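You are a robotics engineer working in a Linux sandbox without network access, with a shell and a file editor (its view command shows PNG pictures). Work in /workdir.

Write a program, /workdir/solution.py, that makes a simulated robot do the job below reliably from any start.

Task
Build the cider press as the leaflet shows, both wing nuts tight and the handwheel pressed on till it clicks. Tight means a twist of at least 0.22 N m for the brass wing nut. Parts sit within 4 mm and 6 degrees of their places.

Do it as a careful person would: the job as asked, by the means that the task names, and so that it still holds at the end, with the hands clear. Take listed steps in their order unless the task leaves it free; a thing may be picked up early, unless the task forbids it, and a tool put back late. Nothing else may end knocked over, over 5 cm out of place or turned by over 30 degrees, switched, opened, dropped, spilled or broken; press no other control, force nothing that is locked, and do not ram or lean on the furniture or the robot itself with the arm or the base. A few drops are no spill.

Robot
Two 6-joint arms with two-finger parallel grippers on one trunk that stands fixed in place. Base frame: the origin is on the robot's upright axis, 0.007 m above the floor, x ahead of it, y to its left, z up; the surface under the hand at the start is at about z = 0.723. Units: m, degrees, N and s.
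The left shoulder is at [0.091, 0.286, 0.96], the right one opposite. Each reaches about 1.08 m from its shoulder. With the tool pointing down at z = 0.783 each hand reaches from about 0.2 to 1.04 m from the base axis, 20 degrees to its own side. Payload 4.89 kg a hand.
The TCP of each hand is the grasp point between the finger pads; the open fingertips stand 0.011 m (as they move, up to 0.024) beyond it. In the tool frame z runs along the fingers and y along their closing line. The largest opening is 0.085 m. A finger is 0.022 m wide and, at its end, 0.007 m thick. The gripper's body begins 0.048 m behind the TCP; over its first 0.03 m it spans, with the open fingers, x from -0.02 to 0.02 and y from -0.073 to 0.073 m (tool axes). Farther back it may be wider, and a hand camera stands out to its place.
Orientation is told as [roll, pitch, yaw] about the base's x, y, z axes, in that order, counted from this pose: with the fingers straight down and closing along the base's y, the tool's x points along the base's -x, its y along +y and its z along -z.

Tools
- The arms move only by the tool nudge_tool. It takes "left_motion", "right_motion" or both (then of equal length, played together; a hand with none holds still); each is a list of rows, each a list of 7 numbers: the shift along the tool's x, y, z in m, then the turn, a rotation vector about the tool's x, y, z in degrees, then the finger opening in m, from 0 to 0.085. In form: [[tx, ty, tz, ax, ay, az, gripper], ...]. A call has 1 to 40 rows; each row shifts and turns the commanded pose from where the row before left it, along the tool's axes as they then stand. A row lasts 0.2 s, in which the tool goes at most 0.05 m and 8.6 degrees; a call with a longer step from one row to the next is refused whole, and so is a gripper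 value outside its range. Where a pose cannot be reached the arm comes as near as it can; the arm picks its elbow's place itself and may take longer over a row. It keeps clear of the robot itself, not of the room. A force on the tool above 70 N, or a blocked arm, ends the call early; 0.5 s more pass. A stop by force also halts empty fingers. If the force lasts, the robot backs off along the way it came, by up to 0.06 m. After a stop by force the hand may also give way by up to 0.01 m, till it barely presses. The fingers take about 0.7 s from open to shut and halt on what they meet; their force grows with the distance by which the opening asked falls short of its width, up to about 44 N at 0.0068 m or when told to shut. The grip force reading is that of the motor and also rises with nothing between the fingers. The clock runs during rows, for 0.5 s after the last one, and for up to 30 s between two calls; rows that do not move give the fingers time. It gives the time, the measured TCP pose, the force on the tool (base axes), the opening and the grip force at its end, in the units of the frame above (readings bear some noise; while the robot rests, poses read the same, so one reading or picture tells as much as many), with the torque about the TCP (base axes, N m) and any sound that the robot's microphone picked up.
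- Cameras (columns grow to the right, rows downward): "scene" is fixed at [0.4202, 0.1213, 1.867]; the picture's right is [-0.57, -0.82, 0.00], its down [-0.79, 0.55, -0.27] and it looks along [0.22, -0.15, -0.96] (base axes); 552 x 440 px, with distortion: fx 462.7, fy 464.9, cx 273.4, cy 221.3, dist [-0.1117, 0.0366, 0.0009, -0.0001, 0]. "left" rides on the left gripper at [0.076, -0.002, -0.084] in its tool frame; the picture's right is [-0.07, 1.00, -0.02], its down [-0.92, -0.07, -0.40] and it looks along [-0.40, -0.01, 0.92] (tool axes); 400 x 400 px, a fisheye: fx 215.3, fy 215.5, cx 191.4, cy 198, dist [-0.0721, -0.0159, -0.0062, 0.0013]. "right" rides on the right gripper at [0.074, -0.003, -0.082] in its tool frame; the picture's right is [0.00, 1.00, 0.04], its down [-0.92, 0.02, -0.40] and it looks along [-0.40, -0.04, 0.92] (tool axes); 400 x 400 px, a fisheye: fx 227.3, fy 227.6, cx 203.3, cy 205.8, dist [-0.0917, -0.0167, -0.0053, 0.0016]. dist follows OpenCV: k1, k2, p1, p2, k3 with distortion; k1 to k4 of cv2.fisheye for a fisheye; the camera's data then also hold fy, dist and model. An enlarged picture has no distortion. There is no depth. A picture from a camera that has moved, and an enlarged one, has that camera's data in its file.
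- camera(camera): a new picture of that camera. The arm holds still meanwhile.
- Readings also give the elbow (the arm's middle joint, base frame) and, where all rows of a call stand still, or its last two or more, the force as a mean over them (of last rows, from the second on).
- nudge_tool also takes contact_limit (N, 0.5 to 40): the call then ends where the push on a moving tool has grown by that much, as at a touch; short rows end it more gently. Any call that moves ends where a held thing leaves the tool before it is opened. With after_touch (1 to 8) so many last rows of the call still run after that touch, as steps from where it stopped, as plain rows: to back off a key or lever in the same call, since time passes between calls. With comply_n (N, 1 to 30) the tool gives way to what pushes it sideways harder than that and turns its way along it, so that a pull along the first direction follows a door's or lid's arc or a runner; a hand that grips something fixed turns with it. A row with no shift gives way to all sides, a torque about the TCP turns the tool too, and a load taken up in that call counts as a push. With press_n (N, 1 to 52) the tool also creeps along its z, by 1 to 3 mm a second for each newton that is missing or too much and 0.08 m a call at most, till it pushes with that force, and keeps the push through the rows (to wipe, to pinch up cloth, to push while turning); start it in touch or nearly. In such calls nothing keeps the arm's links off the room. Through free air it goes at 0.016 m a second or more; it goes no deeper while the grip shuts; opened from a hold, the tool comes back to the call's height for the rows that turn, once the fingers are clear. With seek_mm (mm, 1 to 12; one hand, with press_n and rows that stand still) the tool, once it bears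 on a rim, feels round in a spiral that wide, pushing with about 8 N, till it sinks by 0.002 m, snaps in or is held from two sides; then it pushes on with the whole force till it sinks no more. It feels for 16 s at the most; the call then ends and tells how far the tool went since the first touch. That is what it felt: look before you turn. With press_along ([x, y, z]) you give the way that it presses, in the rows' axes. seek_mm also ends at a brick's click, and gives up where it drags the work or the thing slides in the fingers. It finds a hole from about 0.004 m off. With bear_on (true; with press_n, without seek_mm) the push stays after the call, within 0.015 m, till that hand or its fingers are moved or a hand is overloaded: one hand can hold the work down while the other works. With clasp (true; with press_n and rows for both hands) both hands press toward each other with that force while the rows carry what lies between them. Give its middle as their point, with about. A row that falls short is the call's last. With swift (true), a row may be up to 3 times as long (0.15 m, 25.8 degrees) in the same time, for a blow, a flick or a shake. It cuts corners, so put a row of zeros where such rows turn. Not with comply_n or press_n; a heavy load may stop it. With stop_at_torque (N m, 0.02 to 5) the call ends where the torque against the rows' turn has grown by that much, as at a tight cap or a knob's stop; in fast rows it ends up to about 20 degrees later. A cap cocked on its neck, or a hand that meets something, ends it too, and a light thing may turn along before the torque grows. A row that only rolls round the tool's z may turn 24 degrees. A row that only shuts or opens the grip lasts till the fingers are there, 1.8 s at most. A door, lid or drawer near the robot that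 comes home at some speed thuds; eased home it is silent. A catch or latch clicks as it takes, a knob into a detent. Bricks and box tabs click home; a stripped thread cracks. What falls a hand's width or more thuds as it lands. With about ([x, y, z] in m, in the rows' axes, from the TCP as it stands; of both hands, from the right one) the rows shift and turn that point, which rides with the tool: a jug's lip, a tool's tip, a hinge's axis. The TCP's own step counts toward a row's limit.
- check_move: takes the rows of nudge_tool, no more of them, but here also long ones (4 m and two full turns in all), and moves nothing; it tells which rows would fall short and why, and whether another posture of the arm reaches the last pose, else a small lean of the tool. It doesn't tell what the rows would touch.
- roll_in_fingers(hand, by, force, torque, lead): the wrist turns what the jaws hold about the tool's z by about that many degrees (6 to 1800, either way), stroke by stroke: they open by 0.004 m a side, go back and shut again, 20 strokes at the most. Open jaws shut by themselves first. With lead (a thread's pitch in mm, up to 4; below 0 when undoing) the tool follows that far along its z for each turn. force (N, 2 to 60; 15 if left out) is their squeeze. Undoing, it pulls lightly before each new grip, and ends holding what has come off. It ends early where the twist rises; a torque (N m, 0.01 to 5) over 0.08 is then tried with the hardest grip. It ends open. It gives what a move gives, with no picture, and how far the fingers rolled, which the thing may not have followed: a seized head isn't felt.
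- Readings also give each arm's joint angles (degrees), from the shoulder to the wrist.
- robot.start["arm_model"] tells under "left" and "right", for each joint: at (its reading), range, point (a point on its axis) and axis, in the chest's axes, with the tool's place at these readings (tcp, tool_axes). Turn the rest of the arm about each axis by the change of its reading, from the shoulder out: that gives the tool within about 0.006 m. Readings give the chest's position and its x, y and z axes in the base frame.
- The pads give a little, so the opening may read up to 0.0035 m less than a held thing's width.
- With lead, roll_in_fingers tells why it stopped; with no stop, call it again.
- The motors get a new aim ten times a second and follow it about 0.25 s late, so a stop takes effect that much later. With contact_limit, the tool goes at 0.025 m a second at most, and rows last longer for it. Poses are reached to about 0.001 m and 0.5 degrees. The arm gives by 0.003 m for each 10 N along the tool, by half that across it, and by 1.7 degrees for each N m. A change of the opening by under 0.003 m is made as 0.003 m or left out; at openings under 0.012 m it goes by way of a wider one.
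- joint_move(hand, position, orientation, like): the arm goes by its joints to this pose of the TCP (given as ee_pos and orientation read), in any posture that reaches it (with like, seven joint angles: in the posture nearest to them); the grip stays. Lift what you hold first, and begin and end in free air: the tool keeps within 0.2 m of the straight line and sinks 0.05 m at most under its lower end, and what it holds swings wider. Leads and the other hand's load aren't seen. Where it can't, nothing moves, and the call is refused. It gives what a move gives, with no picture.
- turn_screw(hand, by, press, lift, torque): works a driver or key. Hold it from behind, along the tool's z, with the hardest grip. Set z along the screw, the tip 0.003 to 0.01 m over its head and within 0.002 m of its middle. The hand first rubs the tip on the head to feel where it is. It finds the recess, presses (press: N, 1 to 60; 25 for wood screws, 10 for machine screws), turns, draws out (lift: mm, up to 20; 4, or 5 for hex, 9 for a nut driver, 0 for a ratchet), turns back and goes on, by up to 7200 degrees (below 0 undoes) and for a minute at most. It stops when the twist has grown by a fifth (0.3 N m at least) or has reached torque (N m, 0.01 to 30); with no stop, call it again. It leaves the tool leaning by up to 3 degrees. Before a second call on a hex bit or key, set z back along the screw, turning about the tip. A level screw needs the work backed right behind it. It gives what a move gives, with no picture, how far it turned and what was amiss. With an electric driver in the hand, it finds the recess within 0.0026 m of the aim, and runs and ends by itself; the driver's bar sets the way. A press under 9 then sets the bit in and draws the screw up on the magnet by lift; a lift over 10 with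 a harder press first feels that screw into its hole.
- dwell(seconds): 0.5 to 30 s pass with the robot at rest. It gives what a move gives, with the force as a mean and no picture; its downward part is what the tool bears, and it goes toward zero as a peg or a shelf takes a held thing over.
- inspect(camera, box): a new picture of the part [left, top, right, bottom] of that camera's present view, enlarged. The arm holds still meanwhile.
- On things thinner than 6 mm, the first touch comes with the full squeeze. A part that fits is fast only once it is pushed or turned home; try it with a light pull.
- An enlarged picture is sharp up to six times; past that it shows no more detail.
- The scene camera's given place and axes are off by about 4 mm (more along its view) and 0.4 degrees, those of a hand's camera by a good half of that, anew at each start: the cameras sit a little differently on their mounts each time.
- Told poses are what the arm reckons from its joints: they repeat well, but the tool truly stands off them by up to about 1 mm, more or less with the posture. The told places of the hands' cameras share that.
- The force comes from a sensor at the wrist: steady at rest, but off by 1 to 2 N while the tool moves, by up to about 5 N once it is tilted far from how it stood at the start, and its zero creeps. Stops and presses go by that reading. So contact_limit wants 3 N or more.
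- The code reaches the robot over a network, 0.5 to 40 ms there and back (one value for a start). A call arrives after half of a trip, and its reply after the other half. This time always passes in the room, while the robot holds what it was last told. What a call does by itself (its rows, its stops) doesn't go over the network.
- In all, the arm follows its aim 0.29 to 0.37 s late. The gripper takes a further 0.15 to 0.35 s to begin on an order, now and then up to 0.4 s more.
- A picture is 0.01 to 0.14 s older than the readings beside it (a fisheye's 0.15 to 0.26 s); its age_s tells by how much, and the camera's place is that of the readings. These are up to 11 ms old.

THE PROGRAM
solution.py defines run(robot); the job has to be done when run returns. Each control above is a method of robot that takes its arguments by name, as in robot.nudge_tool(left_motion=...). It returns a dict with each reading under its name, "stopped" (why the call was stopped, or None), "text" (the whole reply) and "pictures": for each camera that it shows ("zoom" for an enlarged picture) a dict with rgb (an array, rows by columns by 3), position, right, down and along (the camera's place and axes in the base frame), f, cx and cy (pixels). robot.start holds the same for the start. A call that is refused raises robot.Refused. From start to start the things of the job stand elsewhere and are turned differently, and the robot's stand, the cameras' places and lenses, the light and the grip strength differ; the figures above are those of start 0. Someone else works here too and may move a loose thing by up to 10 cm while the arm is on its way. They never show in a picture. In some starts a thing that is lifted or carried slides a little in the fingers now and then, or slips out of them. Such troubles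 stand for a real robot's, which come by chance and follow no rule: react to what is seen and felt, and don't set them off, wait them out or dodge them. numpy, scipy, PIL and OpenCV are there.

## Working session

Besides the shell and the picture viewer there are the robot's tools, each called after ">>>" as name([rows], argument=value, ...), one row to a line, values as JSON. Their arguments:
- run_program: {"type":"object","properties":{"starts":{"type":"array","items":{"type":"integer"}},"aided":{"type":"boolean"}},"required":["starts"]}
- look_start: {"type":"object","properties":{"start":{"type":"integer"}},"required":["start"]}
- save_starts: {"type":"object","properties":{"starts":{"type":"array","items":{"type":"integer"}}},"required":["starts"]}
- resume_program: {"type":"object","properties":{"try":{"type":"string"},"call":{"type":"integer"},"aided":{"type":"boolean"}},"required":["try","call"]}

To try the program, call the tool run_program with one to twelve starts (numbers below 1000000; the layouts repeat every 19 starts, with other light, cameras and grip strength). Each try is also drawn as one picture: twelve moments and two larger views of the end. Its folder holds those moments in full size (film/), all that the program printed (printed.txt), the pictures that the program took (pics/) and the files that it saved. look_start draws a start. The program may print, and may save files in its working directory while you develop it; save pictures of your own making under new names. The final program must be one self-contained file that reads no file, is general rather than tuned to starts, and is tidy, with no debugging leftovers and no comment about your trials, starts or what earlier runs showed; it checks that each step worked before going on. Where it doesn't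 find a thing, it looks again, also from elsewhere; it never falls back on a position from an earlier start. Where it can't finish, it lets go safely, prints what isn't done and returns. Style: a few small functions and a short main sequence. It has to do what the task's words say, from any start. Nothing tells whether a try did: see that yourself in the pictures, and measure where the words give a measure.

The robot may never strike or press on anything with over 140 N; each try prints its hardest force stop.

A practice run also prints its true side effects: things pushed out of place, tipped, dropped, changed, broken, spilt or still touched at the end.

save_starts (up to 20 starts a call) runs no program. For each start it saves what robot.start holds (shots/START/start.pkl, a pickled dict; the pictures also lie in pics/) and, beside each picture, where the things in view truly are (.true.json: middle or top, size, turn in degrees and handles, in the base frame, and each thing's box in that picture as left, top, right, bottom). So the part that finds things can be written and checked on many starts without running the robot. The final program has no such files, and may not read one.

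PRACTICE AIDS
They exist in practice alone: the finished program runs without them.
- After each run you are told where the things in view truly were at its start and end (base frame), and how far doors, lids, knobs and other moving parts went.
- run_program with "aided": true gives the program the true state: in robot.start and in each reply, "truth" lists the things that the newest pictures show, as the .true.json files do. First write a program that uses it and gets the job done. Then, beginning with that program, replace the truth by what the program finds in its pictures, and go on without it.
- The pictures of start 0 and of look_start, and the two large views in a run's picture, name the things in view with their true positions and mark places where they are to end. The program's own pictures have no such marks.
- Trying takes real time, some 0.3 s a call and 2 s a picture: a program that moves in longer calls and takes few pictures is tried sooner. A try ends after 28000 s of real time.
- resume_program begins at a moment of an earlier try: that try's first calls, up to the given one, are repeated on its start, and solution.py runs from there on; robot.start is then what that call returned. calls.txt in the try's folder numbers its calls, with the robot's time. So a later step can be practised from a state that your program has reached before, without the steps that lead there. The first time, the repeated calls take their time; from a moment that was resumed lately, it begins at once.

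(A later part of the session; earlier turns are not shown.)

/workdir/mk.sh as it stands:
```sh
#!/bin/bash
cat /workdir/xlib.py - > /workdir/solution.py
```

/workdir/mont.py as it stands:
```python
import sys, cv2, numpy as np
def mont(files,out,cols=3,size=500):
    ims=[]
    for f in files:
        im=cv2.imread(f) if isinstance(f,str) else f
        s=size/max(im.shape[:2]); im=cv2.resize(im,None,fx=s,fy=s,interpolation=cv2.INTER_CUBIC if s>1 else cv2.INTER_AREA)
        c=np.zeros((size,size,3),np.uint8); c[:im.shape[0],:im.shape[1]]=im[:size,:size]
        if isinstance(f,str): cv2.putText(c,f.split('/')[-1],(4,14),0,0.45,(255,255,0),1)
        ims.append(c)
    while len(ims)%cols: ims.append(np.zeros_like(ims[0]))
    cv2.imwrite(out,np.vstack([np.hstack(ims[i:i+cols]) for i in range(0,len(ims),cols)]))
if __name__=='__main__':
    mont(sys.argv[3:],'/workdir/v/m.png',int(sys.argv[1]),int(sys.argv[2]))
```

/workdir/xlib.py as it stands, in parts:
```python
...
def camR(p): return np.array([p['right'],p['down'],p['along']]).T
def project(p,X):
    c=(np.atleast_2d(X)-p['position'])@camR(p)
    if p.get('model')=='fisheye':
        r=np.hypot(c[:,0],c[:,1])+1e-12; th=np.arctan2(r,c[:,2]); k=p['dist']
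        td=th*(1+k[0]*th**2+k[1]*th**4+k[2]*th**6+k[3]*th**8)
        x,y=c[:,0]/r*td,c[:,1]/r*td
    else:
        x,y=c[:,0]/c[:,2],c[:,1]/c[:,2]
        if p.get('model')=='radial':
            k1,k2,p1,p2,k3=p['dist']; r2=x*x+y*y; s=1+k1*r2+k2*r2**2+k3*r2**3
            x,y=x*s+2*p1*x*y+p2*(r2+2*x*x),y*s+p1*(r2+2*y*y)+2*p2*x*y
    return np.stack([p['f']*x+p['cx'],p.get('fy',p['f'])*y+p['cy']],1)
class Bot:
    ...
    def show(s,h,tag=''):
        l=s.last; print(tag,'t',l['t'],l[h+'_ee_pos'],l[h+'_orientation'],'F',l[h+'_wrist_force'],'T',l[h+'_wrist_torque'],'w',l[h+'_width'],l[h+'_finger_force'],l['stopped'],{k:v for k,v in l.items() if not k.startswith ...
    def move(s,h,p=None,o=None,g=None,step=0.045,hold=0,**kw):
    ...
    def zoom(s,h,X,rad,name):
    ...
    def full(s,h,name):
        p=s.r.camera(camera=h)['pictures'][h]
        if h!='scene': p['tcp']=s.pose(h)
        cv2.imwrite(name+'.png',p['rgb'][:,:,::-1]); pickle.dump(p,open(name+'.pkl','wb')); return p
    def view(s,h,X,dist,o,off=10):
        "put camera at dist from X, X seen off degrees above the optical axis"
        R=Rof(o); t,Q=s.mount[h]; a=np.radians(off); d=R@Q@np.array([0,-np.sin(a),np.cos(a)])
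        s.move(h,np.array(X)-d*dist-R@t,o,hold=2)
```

View /workdir/v/m1.png

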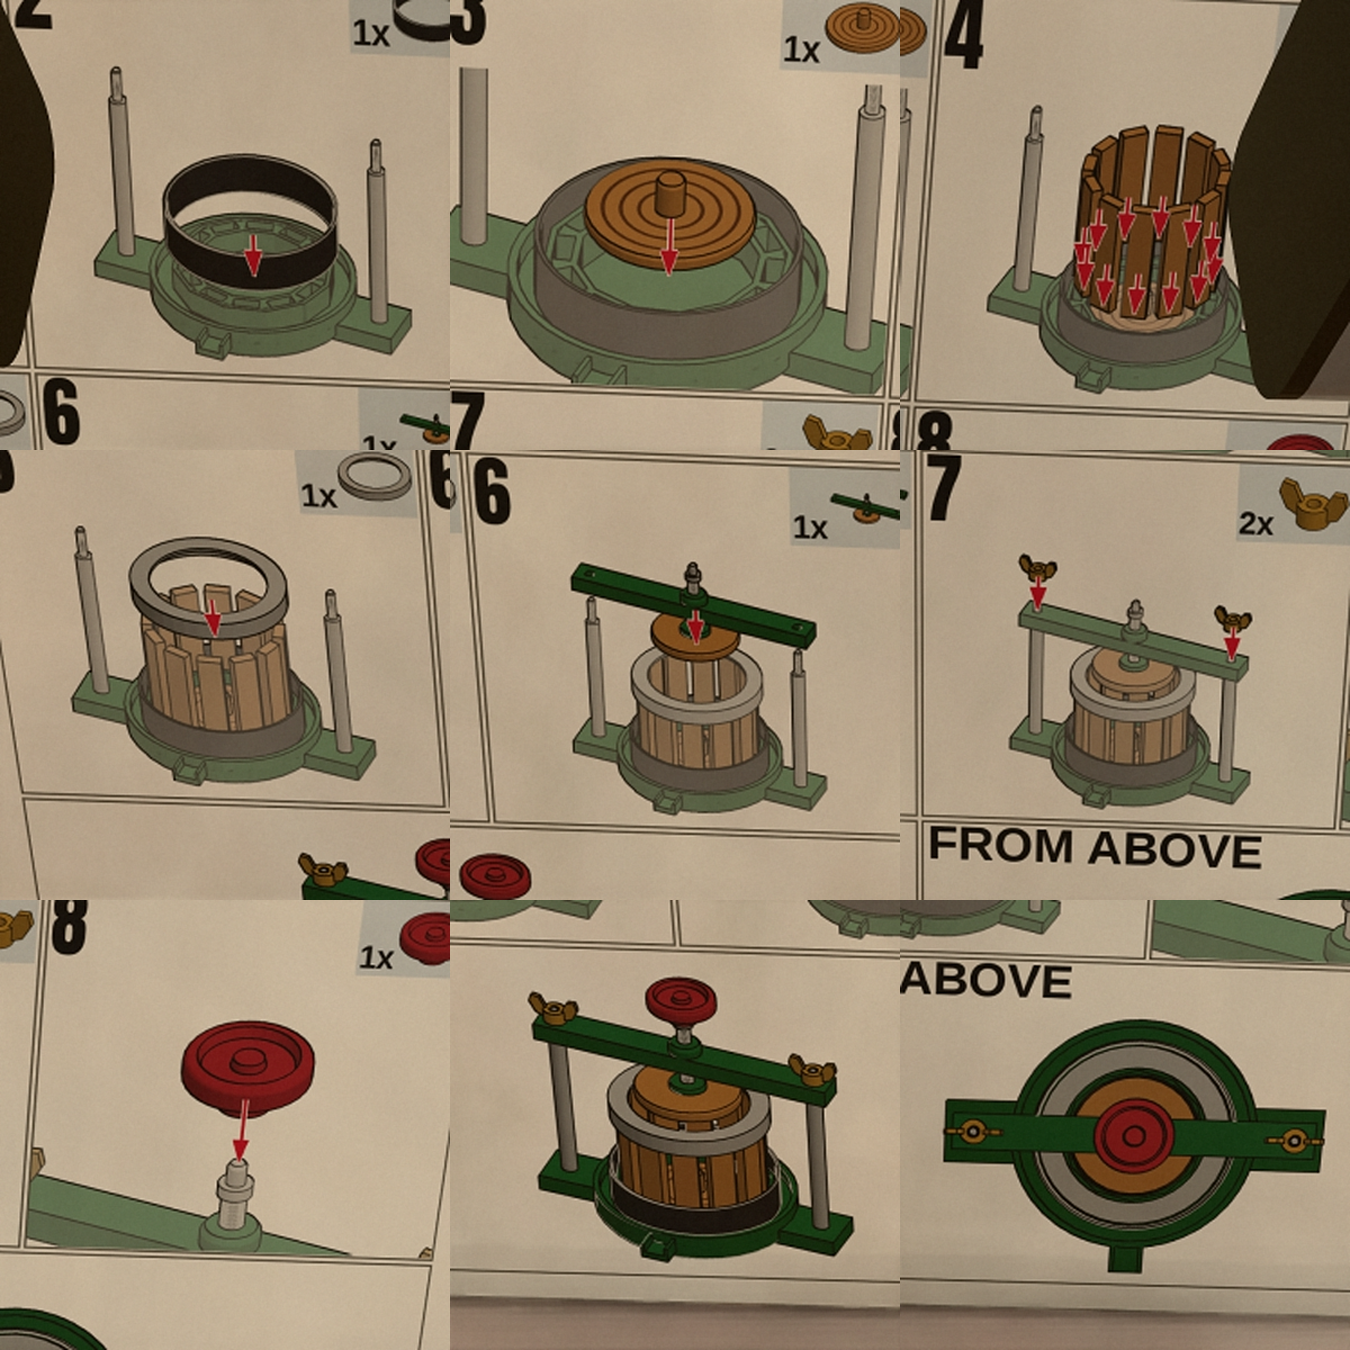

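View /workdir/v/m2.png

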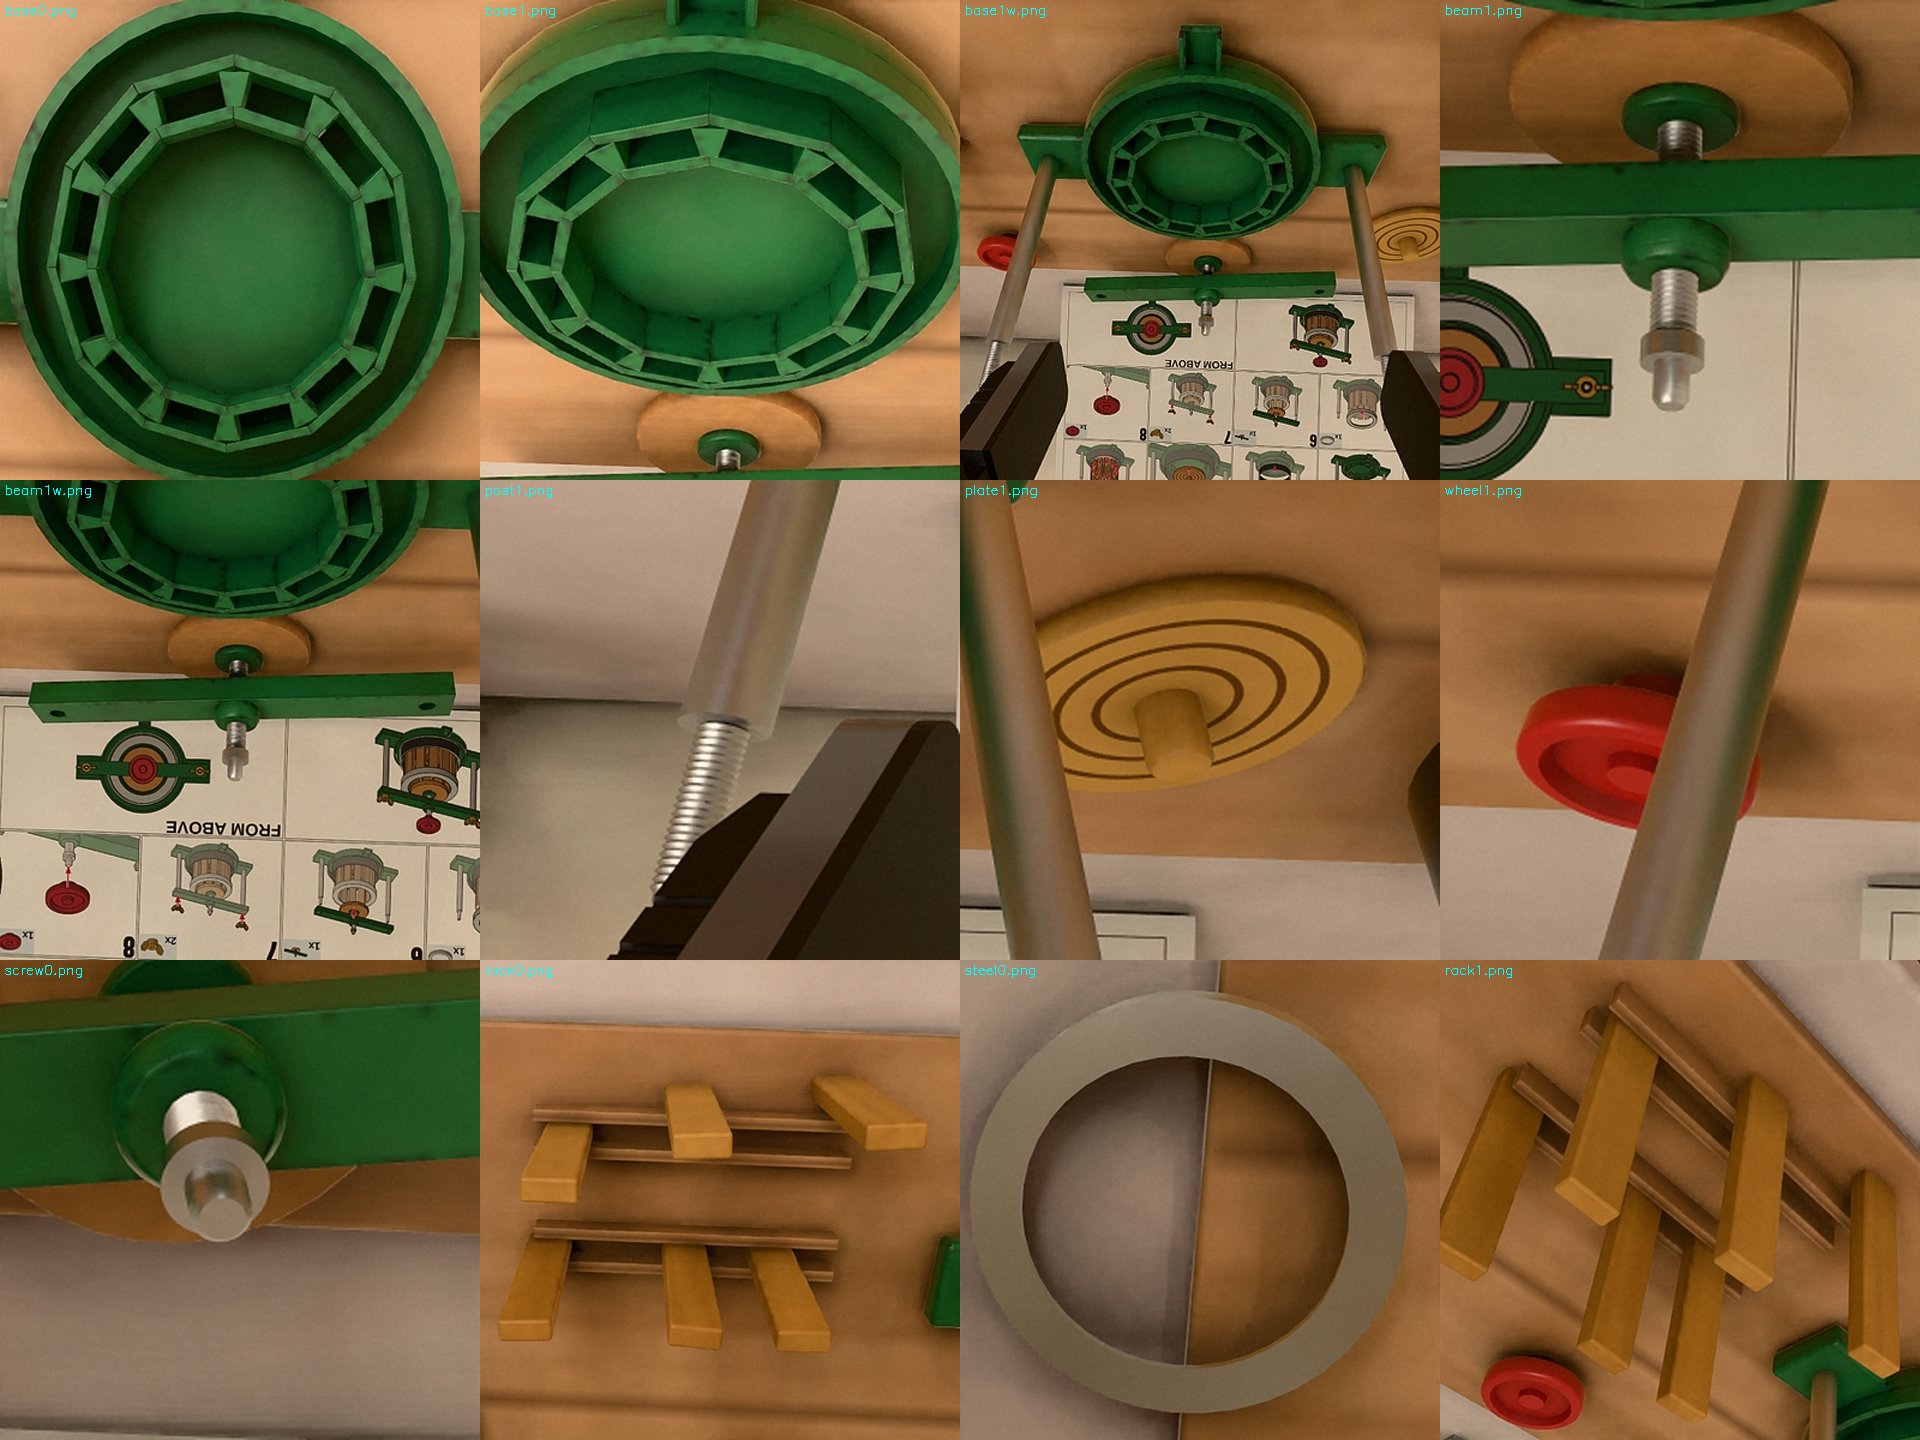

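```bash
cd /workdir; ./mk.sh <<'EOF'
def run(robot):
    b=Bot(robot)
    B=[0.738,-0.012,0.76]
    for h,sg in (('right',-1),('left',1)):
        b.move(h,[0.7,sg*0.2,1.08],[0,0,0])
        for i,o in enumerate(([0,0,-120],[0,0,-60],[0,0,0],[0,0,60],[0,0,120],[0,-25,0],[0,-25,-sg*70])):
            b.view(h,B,0.35 if o[1]==0 else 0.42,o,18 if o[1]==0 else 5); b.show(h)
            b.zoom(h,B,0.07,f'{h}_b{i}')
            if i in(0,2,4,5,6):
                b.zoom(h,[0.735,-0.125,0.91],0.03,f'{h}_pr{i}'); b.zoom(h,[0.742,0.1,0.91],0.03,f'{h}_pl{i}')
            if i in (2,5): b.zoom(h,B,0.14,f'{h}_w{i}')
        b.move(h,[0.65,sg*0.4,1.08],[0,0,0])
    h='left'
    for n,X,r in (('hoop',[0.875,0.337,0.751],0.08),('plate',[0.847,0.181,0.748],0.05),('nut',[0.603,0.26,0.73],0.03)):
        for i,o in enumerate(([0,0,0],[0,-25,0],[0,-25,-70])):
            b.view(h,X,0.3 if i==0 else 0.36,o,22 if i==0 else 5); b.show(h); b.zoom(h,X,r,f'{n}{i}')
    b.move(h,[0.65,0.4,1.08],[0,0,0])
    for g in (0.085,0.03,0.0):
        b.move(h,g=g,hold=6); b.show(h); b.full(h,f'fing{int(g*1000)}')
    b.move('left',[0.55,0.15,1.1],[0,0,90],g=0.012); b.move('right',[0.55,-0.1,1.1],[0,-66,90]); b.show('right')
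    b.zoom('right',[0.55,0.15,1.17],0.11,'gripA'); b.show('left')
    b.move('left',g=0.04,hold=5);  b.zoom('right',[0.55,0.15,1.17],0.11,'gripB')
    b.move('left',g=0.085,hold=5);  b.zoom('right',[0.55,0.15,1.17],0.11,'gripC')
    b.move('left',o=[0,0,0],g=0.012,hold=2);  b.zoom('right',[0.53,0.15,1.17],0.11,'gripD'); b.full('right','gripF')
EOF
```

```text
(no output)
```

>>> run_program(starts=[0])

```text
start 0: the program ran to its end; ended at 102 s after 91 calls; force stops 0; side effects: none; picture: runs/004_start0/film.png
truly, at the start (base frame, m): drain plate middle [0.847, 0.181, 0.748], turned -119.0 degrees; black foot hoop middle [0.875, 0.337, 0.751], turned -79.0 degrees; steel top hoop middle [0.831, -0.451, 0.742], turned -153.0 degrees; screw beam middle [0.894, -0.01, 0.78], turned -84.0 degrees; oak stave middle [0.672, 0.188, 0.786], turned 89.0 degrees; oak stave middle [0.673, 0.24, 0.786], turned 88.0 degrees; oak stave middle [0.657, 0.307, 0.786], turned -87.0 degrees; oak stave middle [0.71, 0.194, 0.786], turned -107.0 degrees; oak stave middle [0.713, 0.252, 0.786], turned 76.0 degrees; oak stave middle [0.717, 0.319, 0.786], turned 82.0 degrees; oak stave middle [0.637, -0.205, 0.786], turned 93.0 degrees; oak stave middle [0.641, -0.273, 0.786], turned 92.0 degrees; oak stave middle [0.659, -0.329, 0.786], turned 89.0 degrees; oak stave middle [0.719, -0.228, 0.786], turned 90.0 degrees; oak stave middle [0.718, -0.272, 0.786], turned 85.0 degrees; oak stave middle [0.717, -0.34, 0.786], turned 92.0 degrees
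truly, at the end (base frame, m): drain plate middle [0.847, 0.181, 0.748], turned -119.0 degrees; black foot hoop middle [0.875, 0.337, 0.751], turned -79.0 degrees; steel top hoop middle [0.831, -0.451, 0.742], turned -153.0 degrees; screw beam middle [0.894, -0.01, 0.78], turned -84.0 degrees; oak stave middle [0.672, 0.188, 0.786], turned 89.0 degrees; oak stave middle [0.673, 0.24, 0.786], turned 88.0 degrees; oak stave middle [0.657, 0.307, 0.786], turned -87.0 degrees; oak stave middle [0.71, 0.194, 0.786], turned -107.0 degrees; oak stave middle [0.713, 0.252, 0.786], turned 76.0 degrees; oak stave middle [0.717, 0.319, 0.786], turned 82.0 degrees; oak stave middle [0.637, -0.205, 0.786], turned 93.0 degrees; oak stave middle [0.641, -0.273, 0.786], turned 92.0 degrees; oak stave middle [0.659, -0.329, 0.786], turned 89.0 degrees; oak stave middle [0.719, -0.228, 0.786], turned 90.0 degrees; oak stave middle [0.718, -0.272, 0.786], turned 85.0 degrees; oak stave middle [0.717, -0.34, 0.786], turned 92.0 degrees
, -0.03, -0.02] w 0.0851 0.1 None 
 t 23.0 [0.6558, -0.1823, 1.0213] [-0.2, -25.3, 70.1] F [-0.7, 0.5, -0.5] T [-0.02, -0.12, -0.02] w 0.0851 0.1 None 
 t 31.5 [0.7113, -0.0474, 1.0241] [-0.3, 0.1, -120.1] F [-0.3, -0.5, -0.8] T [0.09, -0.03, -0.01] w 0.0851 0.0 None 
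 t 34.1 [0.7559, -0.0527, 1.0245] [0.1, 0.2, -59.9] F [-0.5, -0.4, -0.7] T [0.07, -0.06, -0.01] w 0.0851 0.1 None 
 t 36.8 [0.7824, -0.0178, 1.0238] [0.0, 0.3, 0.1] F [0.0, -0.3, -0.2] T [0.03, 0.0, 0.02] w 0.0851 0.1 None 
 t 39.4 [0.765, 0.0234, 1.0238] [0.2, 0.1, 60.2] F [-0.4, -0.7, -0.1] T [0.11, -0.05, 0.0] w 0.0851 0.1 None 
 t 42.0 [0.7209, 0.0281, 1.0237] [0.1, 0.0, 120.0] F [0.6, 0.0, -0.1] T [0.01, 0.09, 0.0] w 0.0851 0.1 None 
 t 46.3 [0.5546, -0.0128, 1.0212] [-0.1, -25.0, 0.0] F [0.6, -0.4, -2.1] T [0.03, -0.01, 0.0] w 0.0851 0.0 None 
 t 49.2 [0.6751, 0.1602, 1.0215] [0.2, -25.1, -70.1] F [-0.2, -0.1, -1.9] T [-0.04, -0.04, -0.01] w 0.0851 0.1 None 
 t 54.9 [0.944, 0.3307, 0.966] [0.0, 0.0, 0.1] F [-0.1, -0.7, -0.8] T [0.1, 0.0, -0.01] w 0.0851 0.1 None 
 t 57.3 [0.7324, 0.3364, 0.9689] [-0.1, -25.1, 0.1] F [0.1, -0.7, -1.7] T [0.08, -0.04, 0.02] w 0.0851 0.0 None 
 t 60.1 [0.8265, 0.4702, 0.9692] [0.1, -25.0, -70.1] F [-1.4, -0.3, -2.4] T [-0.06, -0.2, 0.07] w 0.0851 0.1 None 
 t 63.4 [0.9153, 0.1745, 0.9626] [0.1, -0.1, -0.2] F [0.4, -0.8, -0.1] T [0.12, 0.07, 0.01] w 0.0851 0.1 None 
 t 65.7 [0.7046, 0.1808, 0.9656] [0.3, -25.0, -0.3] F [1.3, -0.4, -1.7] T [0.07, 0.11, 0.01] w 0.0851 0.1 None 
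 t 68.5 [0.798, 0.314, 0.9655] [-0.1, -25.0, -69.9] F [-0.2, 0.1, -2.0] T [-0.08, -0.05, -0.01] w 0.0851 0.1 None 
 t 71.6 [0.6724, 0.2534, 0.9455] [0.2, -0.1, -0.1] F [0.5, 0.2, -0.7] T [-0.03, 0.08, 0.0] w 0.0851 0.1 None 
 t 73.6 [0.4604, 0.2596, 0.9474] [0.1, -24.9, -0.1] F [-0.4, -0.6, -1.5] T [0.06, -0.1, 0.02] w 0.0851 0.1 None 
 t 76.4 [0.5548, 0.3931, 0.9475] [0.0, -25.2, -69.9] F [-0.1, 0.4, -1.5] T [-0.1, -0.01, -0.02] w 0.0851 0.1 None 
 t 81.0 [0.65, 0.3994, 1.079] [0.1, 0.0, -0.1] F [0.0, -0.3, -0.7] T [0.05, 0.02, 0.01] w 0.0851 0.0 None 
 t 84.1 [0.65, 0.3991, 1.0785] [0.1, 0.0, -0.1] F [-0.4, -0.4, -0.8] T [0.07, -0.07, 0.0] w 0.0304 0.1 None 
 t 86.7 [0.65, 0.3991, 1.0785] [0.1, 0.0, -0.1] F [-0.7, -0.4, -0.7] T [0.07, -0.09, 0.0] w 0.0 31.7 None 
 t 93.1 [0.5501, -0.1, 1.0993] [0.2, -65.8, 89.7] F [-0.9, 0.8, -0.5] T [0.03, -0.07, -0.07] w 0.0851 0.0 None 
 t 93.1 [0.5496, 0.1486, 1.0988] [-0.1, -0.1, 89.9] F [0.3, -0.2, 0.0] T [0.02, 0.05, -0.01] w 0.0121 0.0 None
```

```bash
cd /workdir/runs/004_start0; grep refused printed.txt; python3 ../../mont.py 5 380 right_pr2.png right_pl2.png right_pr5.png right_pl5.png right_pl6.png hoop0.png hoop1.png plate0.png nut0.png nut2.png fing85.png fing0.png gripA.png gripC.png gripD.png
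```

```text
(no output)
```

View /workdir/v/m.png

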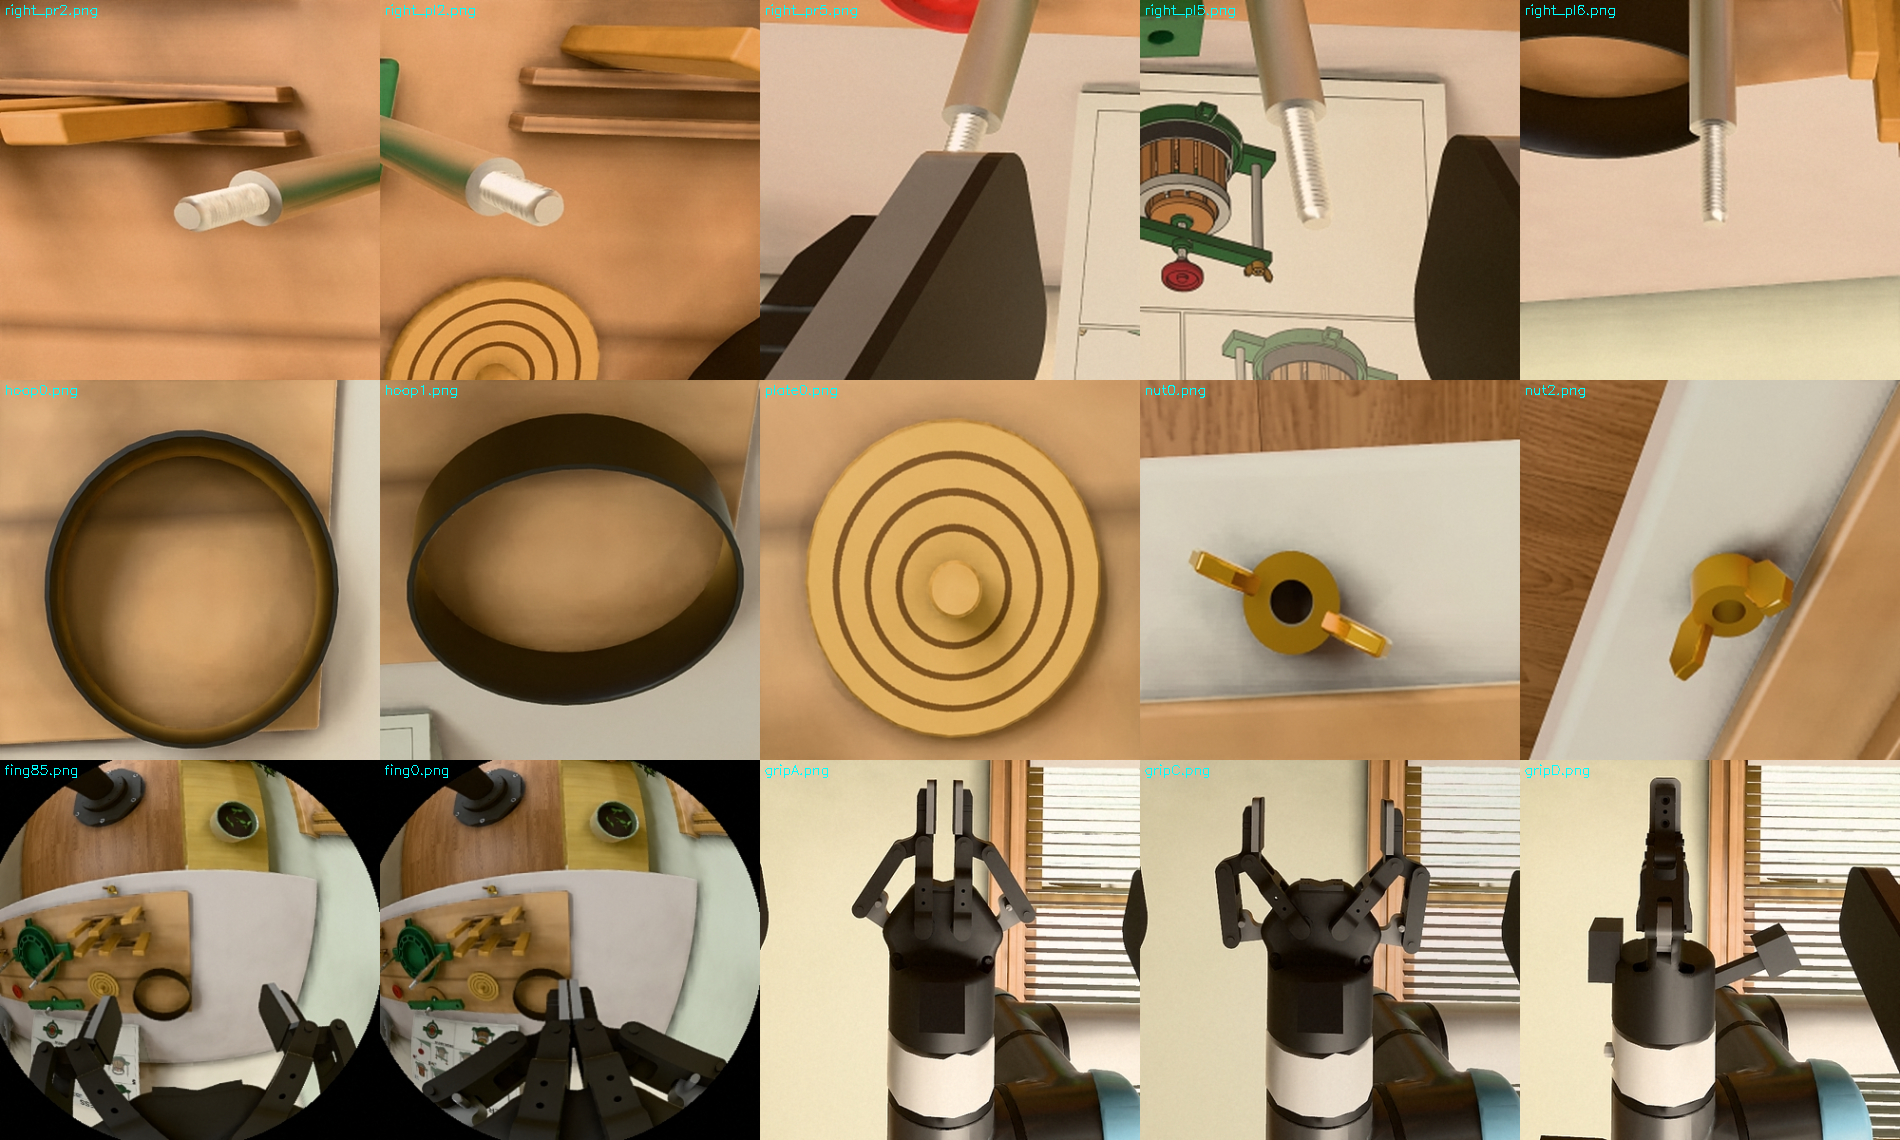

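```bash
cd /workdir; cat > meas.py <<'EOF'
import numpy as np, cv2, pickle
from xlib import *
def L(f): return pickle.load(open(f+'.pkl','rb'))
def ortho(p,o,ex,ey,half,n=700,grid=0.01,title=''):
    o,ex,ey=map(lambda a:np.array(a,float),(o,ex,ey))
    a=(np.arange(n)+.5)/n*2*half-half
    U,V=np.meshgrid(a,a); X=o+U.reshape(-1,1)*ex+V.reshape(-1,1)*ey
    uv=project(p,X).astype(np.float32).reshape(n,n,2)
    im=cv2.remap(p['rgb'][:,:,::-1].copy(),uv[...,0],uv[...,1],cv2.INTER_CUBIC)
    if grid:
        ov=im.copy()
        for k in range(-int(half/grid),int(half/grid)+1):
            q=int(round((k*grid+half)/2/half*n-.5))
            cv2.line(ov,(q,0),(q,n),(255,255,0),1); cv2.line(ov,(0,q),(n,q),(255,255,0),1)
        im=cv2.addWeighted(im,.75,ov,.25,0)
        for k in range(-int(half/grid),int(half/grid)+1):
            q=int(round((k*grid+half)/2/half*n-.5))
            if k%2==0:
                cv2.putText(im,'%g'%round(k*grid*1000,1),(q-8,10),0,.35,(255,0,255),1); cv2.putText(im,'%g'%round(k*grid*1000,1),(0,q+3),0,.35,(255,0,255),1)
    cv2.putText(im,title,(30,n-8),0,.5,(255,255,0),1)
    return im
def ray(p,u,v):
    d=camR(p)@np.array([(u-p['cx'])/p['f'],(v-p['cy'])/p['f'],1]); return d/np.linalg.norm(d)
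def tri(obs):
    A=np.zeros((3,3));b=np.zeros(3)
    for p,u,v in obs:
        d=ray(p,u,v); M=np.eye(3)-np.outer(d,d); A+=M; b+=M@p['position']
    X=np.linalg.solve(A,b)
    return X.round(4),[round(float(np.linalg.norm(np.cross(X-p['position'],ray(p,u,v))))*1000,1) for p,u,v in obs]
EOF
python3 -c "
from meas import *
d='runs/004_start0/'
s=400/380
print('tipL',tri([(L(d+'right_pl2'),(548-380)*s,208*s),(L(d+'right_pl5'),(1316-1140)*s,220*s),(L(d+'right_pl6'),(1716-1520)*s,220*s)]))
print('shL',tri([(L(d+'right_pl2'),(495-380)*s,186*s),(L(d+'right_pl5'),(1296-1140)*s,112*s),(L(d+'right_pl6'),(1713-1520)*s,127*s)]))
d3='runs/003_start0/';s=400/480
print('ringvertex',tri([(L(d3+'base0'),235*s,55*s),(L(d3+'base1'),(709-480)*s,114*s)]))
print('ringvertex',tri([(L(d3+'base0'),48*s,268*s),(L(d3+'base1'),(507-480)*s,271*s)]))
print('ringvertex',tri([(L(d3+'base0'),417*s,276*s),(L(d3+'base1'),(913-480)*s,263*s)]))
T=[0.5496,0.1486,1.0988+0.05]
a=ortho(L(d+'gripA'),T,[1,0,0],[0,0,-1],.1,600,title='w12 TCP at +50');b=ortho(L(d+'gripB'),T,[1,0,0],[0,0,-1],.1,600,title='w40');c=ortho(L(d+'gripD'),T,[1,0,0],[0,0,-1],.1,600)
e=ortho(L(d3+'base0'),[.735,-.015,.766],[0,1,0],[1,0,0],.09,900); f=ortho(L(d+'right_w2'),[.735,-.015,.75],[0,1,0],[1,0,0],.15,900)
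cv2.imwrite('v/m.png',np.vstack([np.hstack([a,b,c]),np.hstack([e,f])]))
"
```

```text
tipL (array([0.7384, 0.0967, 0.9213]), [0.8, 0.3, 0.6])
shL (array([0.7386, 0.0968, 0.8947]), [0.7, 0.4, 0.5])
ringvertex (array([ 0.6695, -0.0131,  0.7716]), [0.0, 0.0])
ringvertex (array([ 0.7349, -0.0814,  0.7722]), [0.2, 0.2])
ringvertex (array([0.7376, 0.0533, 0.764 ]), [0.6, 0.6])
```

View /workdir/v/m.png

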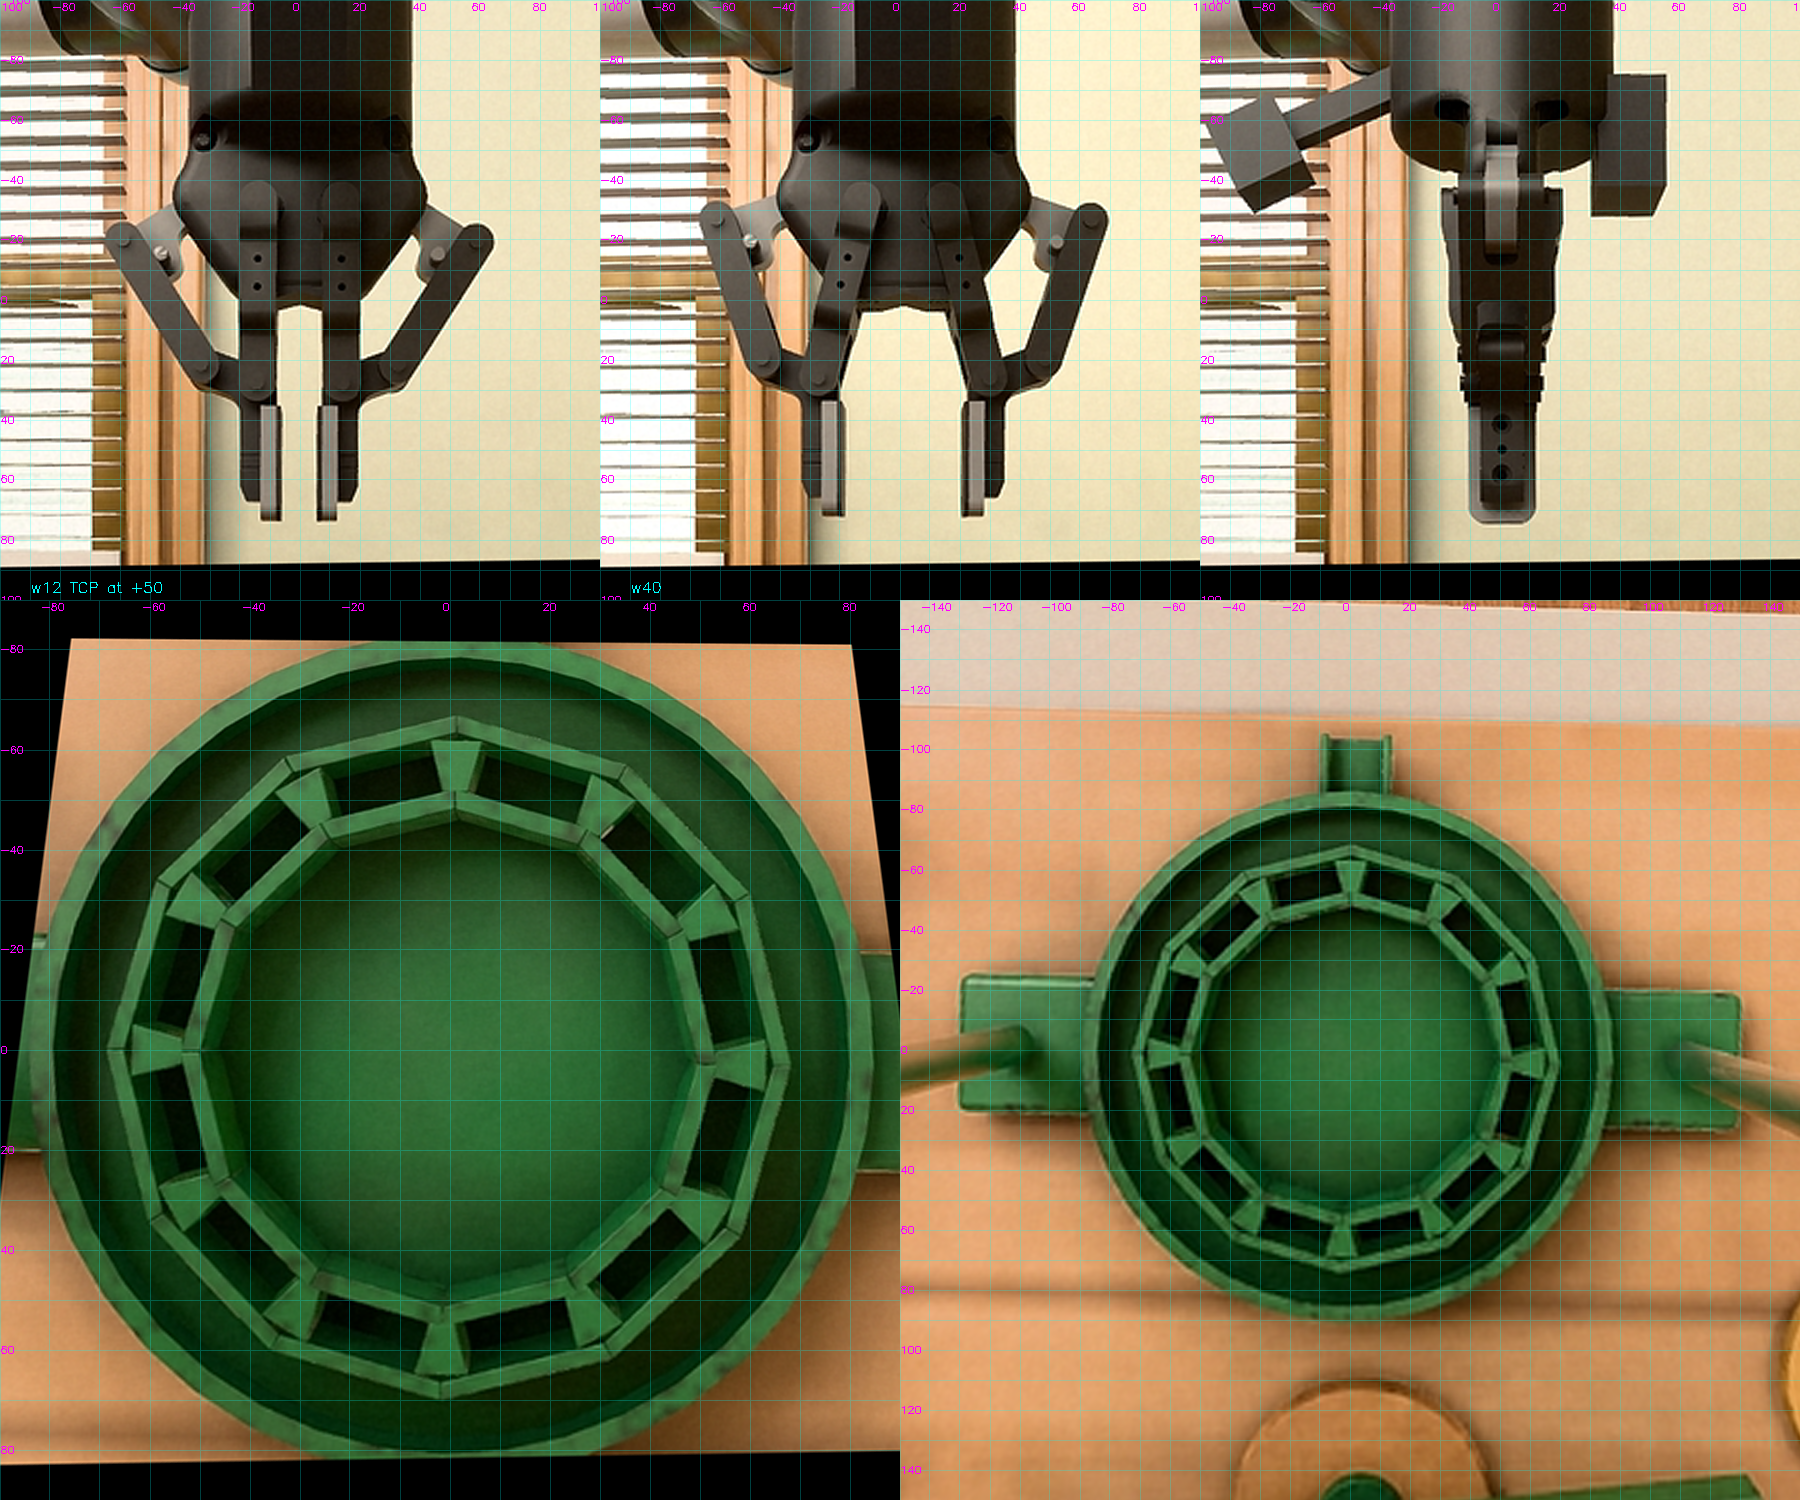

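```bash
cd /workdir; cat > xfit.py <<'EOF'
from meas import *
from scipy.optimize import least_squares
def prep(p):
    if 'img' not in p:
        p['img']=cv2.GaussianBlur(np.log(p['rgb'].astype(np.float32)+12),(0,0),0.8)
    return p['img']
def seg(a,b,n,trim=0.12):
    a,b=np.array(a,float),np.array(b,float); t=np.linspace(trim,1-trim,n)[:,None]
    return np.hstack([a+(b-a)*t,np.tile((b-a)/np.linalg.norm(b-a),(n,1))])
def circ(r,z,n,sg=1,c=(0,0)):
    a=np.arange(n)*2*np.pi/n; o=np.zeros(n)
    return np.stack([c[0]+r*np.cos(a),c[1]+r*np.sin(a),o+z,-np.sin(a)*sg,np.cos(a)*sg,o],1)
def Rz(d): return Rot.from_euler('z',d,degrees=True).as_matrix()
def tf(E,R,t): return np.hstack([E[:,:3]@R.T+t,E[:,3:6]@R.T])
def search(p,E,reach,pol=0):
    img=prep(p); uv=project(p,E[:,:3]); t=project(p,E[:,:3]+1e-4*E[:,3:6])-uv; t/=np.linalg.norm(t,axis=1,keepdims=True)+1e-12
    n=np.stack([t[:,1],-t[:,0]],1); s=np.arange(-reach-1,reach+1.01,.5)
    pr=0
    for k in (-2,0,2):
        q=(uv[:,None]+s[None,:,None]*n[:,None]+k*t[:,None]).astype(np.float32)
        pr=pr+cv2.remap(img,q[...,0],q[...,1],cv2.INTER_LINEAR,borderMode=cv2.BORDER_REPLICATE)/3
    g=pr[:,2:]-pr[:,:-2]; s=s[1:-1]
    m=np.linalg.norm(g,axis=2) if not pol else np.maximum(g[...,1]*pol,0)
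    k=np.argmax((m*np.exp(-.5*(s/reach)**2))[:,1:-1]*((m[:,1:-1]>=m[:,2:])&(m[:,1:-1]>=m[:,:-2])),1)+1; i=np.arange(len(k))
    a,b,c=m[i,k-1],m[i,k],m[i,k+1]; d=s[k]+.5*np.clip(.5*(a-c)/(a-2*b+c-1e-9),-.5,.5)
    H,W=img.shape[:2]; ok=(uv>3).all(1)&(uv[:,0]<W-4)&(uv[:,1]<H-4)&(b>=a)&(b>=c)
    return uv+d[:,None]*n,n,np.clip(b/.04,0,1)*ok
def fit(model,x,pics,reaches=(8,5,3,2),cam=lambda x,p:p,pol=0,prior=None):
    x=np.array(x,float)
    for r in reaches:
        M=[search(cam(x,p),model(x,p),r,pol) for p in pics]
        def res(x,split=False):
            o=[((project(cam(x,p),model(x,p)[:,:3])-q)*n).sum(1)*w for p,(q,n,w) in zip(pics,M)]
            return o if split else np.concatenate(o+([prior(x)] if prior else []))
        x=least_squares(res,x,loss='cauchy',f_scale=max(.4,r/4),x_scale='jac',max_nfev=30).x
    return x,[round(float(np.median(np.abs(e[e!=0]))),2) for e in res(x,True)]
def draw(p,E,k=2):
    im=cv2.resize(p['rgb'][:,:,::-1],None,fx=k,fy=k,interpolation=cv2.INTER_CUBIC)
    for u,v in project(p,E[:,:3]): cv2.circle(im,(int(((u+.5)*k-.5)*16),int(((v+.5)*k-.5)*16)),14,(255,0,255),-1,cv2.LINE_AA,4)
    return im
def fixcam(p,m):
    C=camR(p); C2=C@Rot.from_rotvec(m[3:6],degrees=True).as_matrix()
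    return dict(p,position=p['position']+C@m[:3]*1e-3,right=C2[:,0],down=C2[:,1],along=C2[:,2])
EOF
cat > t1.py <<'EOF'
from xfit import *
np.set_printoptions(precision=2,suppress=True,linewidth=150)
def ring(sh):
    ai,pi_,po,ao,w,hw,ri,hr=np.array(sh)*1e-3; k=np.tan(np.radians(15))
    one=np.vstack([seg([ao,-ao*k,0],[ao,ao*k,0],5),seg([ai,ai*k,0],[ai,-ai*k,0],5),seg([pi_,-w,0],[pi_,w,0],5),seg([po,w,0],[po,-w,0],5),seg([pi_,w,hw],[po,w,hw],3,.25),seg([po,-w,hw],[pi_,-w,hw],3,.25)])
    return np.vstack([tf(one,Rz(15+30*i),0) for i in range(12)]+[circ(ri,hr,60,-1)])
d='runs/004_start0/'
sh0=[46.5,50,62.5,65.5,11.8,0,78.5,-3]
out={}
for h in ('right','left'):
    pics=[L(d+f'{h}_b{i}') for i in range(7)]
    for p in pics: prep(p)
    E0=ring(sh0)
    mod=lambda x,p: tf(E0,Rz(x[3]),x[:3]*1e-3)
    cam=lambda x,p: fixcam(p,x[4:10])
    x,r=fit(mod,[736,-14,767,-1.5,0,0,0,0,0,0],pics,(12,8,5,3),cam,pol=1,prior=lambda x:np.r_[x[4:7]/2,x[7:10]/.2]*.3)
    print(h,x,r)
    mod=lambda x,p: tf(ring(x[10:]),Rz(x[3]),x[:3]*1e-3)
    x,r=fit(mod,np.r_[x,sh0],pics,(4,3,2,2),cam,pol=1,prior=lambda x:np.r_[x[4:7]/2,x[7:10]/.2]*.3)
    print(h,x,r); out[h]=x
    E1=ring(x[10:])
    for p in pics:
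        q=fixcam(p,x[4:10]); y,r=fit(lambda y,p: tf(E1,Rz(y[3]),y[:3]*1e-3),x[:4],[q],(3,2),pol=1); print('   ',y-x[:4],r)
pickle.dump(out,open('cal0.pkl','wb'))
cv2.imwrite('v/m.png',np.hstack([draw(cam(x,pics[i]),mod(x,0)) for i in (2,5)]))
EOF
time python3 t1.py
```

```text
right [734.42 -13.69 772.94  -1.99   1.63  -1.08  -4.69  -0.1   -0.1    0.04] [1.31, 0.96, 1.14, 1.08, 1.17, 1.24, 1.03]
right [734.4  -13.63 767.19  -1.51   2.33  -5.65   9.02  -0.06  -0.17   0.03  46.39  50.18  60.47  63.87  10.85   0.02  77.08  -2.44] [0.3, 0.78, 0.47, 0.27, 0.15, 0.2, 0.23]
    [ 0.05  0.11 -0.11  0.05] [0.18]
    [ 0.27 -0.27  0.37 -0.01] [0.18]
    [-0.12 -0.21 -0.52 -0.04] [0.17]
    [-0.06  0.09  0.13 -0.01] [0.15]
    [-0.    0.02 -0.06 -0.03] [0.13]
    [-0.08  0.02  0.06  0.03] [0.19]
    [-0.01 -0.12  0.16 -0.04] [0.17]
left [734.71 -14.89 772.2   -1.93  -0.35   2.52   1.95   0.33  -0.33   0.1 ] [0.85, 1.27, 1.16, 0.97, 1.02, 1.19, 1.2]
left [734.43 -15.26 799.6   -1.49  -0.03  21.51 -60.53  -0.28  -0.26   0.06  53.13  57.4   69.19  73.01  12.4   -0.06  88.84  -3.52] [0.7, 0.64, 0.26, 0.39, 0.28, 0.51, 0.47]
    [ 0.26 -0.29  0.38  0.07] [0.15]
    [-0.38 -0.07 -0.26  0.01] [0.16]
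    [-0.08  0.04 -0.49  0.01] [0.16]
    [ 0.03  0.22 -0.01 -0.02] [0.16]
    [ 0.16  0.    0.57 -0.01] [0.17]
    [ 1.21 -0.53 -1.42  0.04] [0.32]
    [ 0.66 -0.31 -0.44 -0.  ] [0.34]
real	0m7.945s
user	0m14.892s
sys	0m0.171s
```

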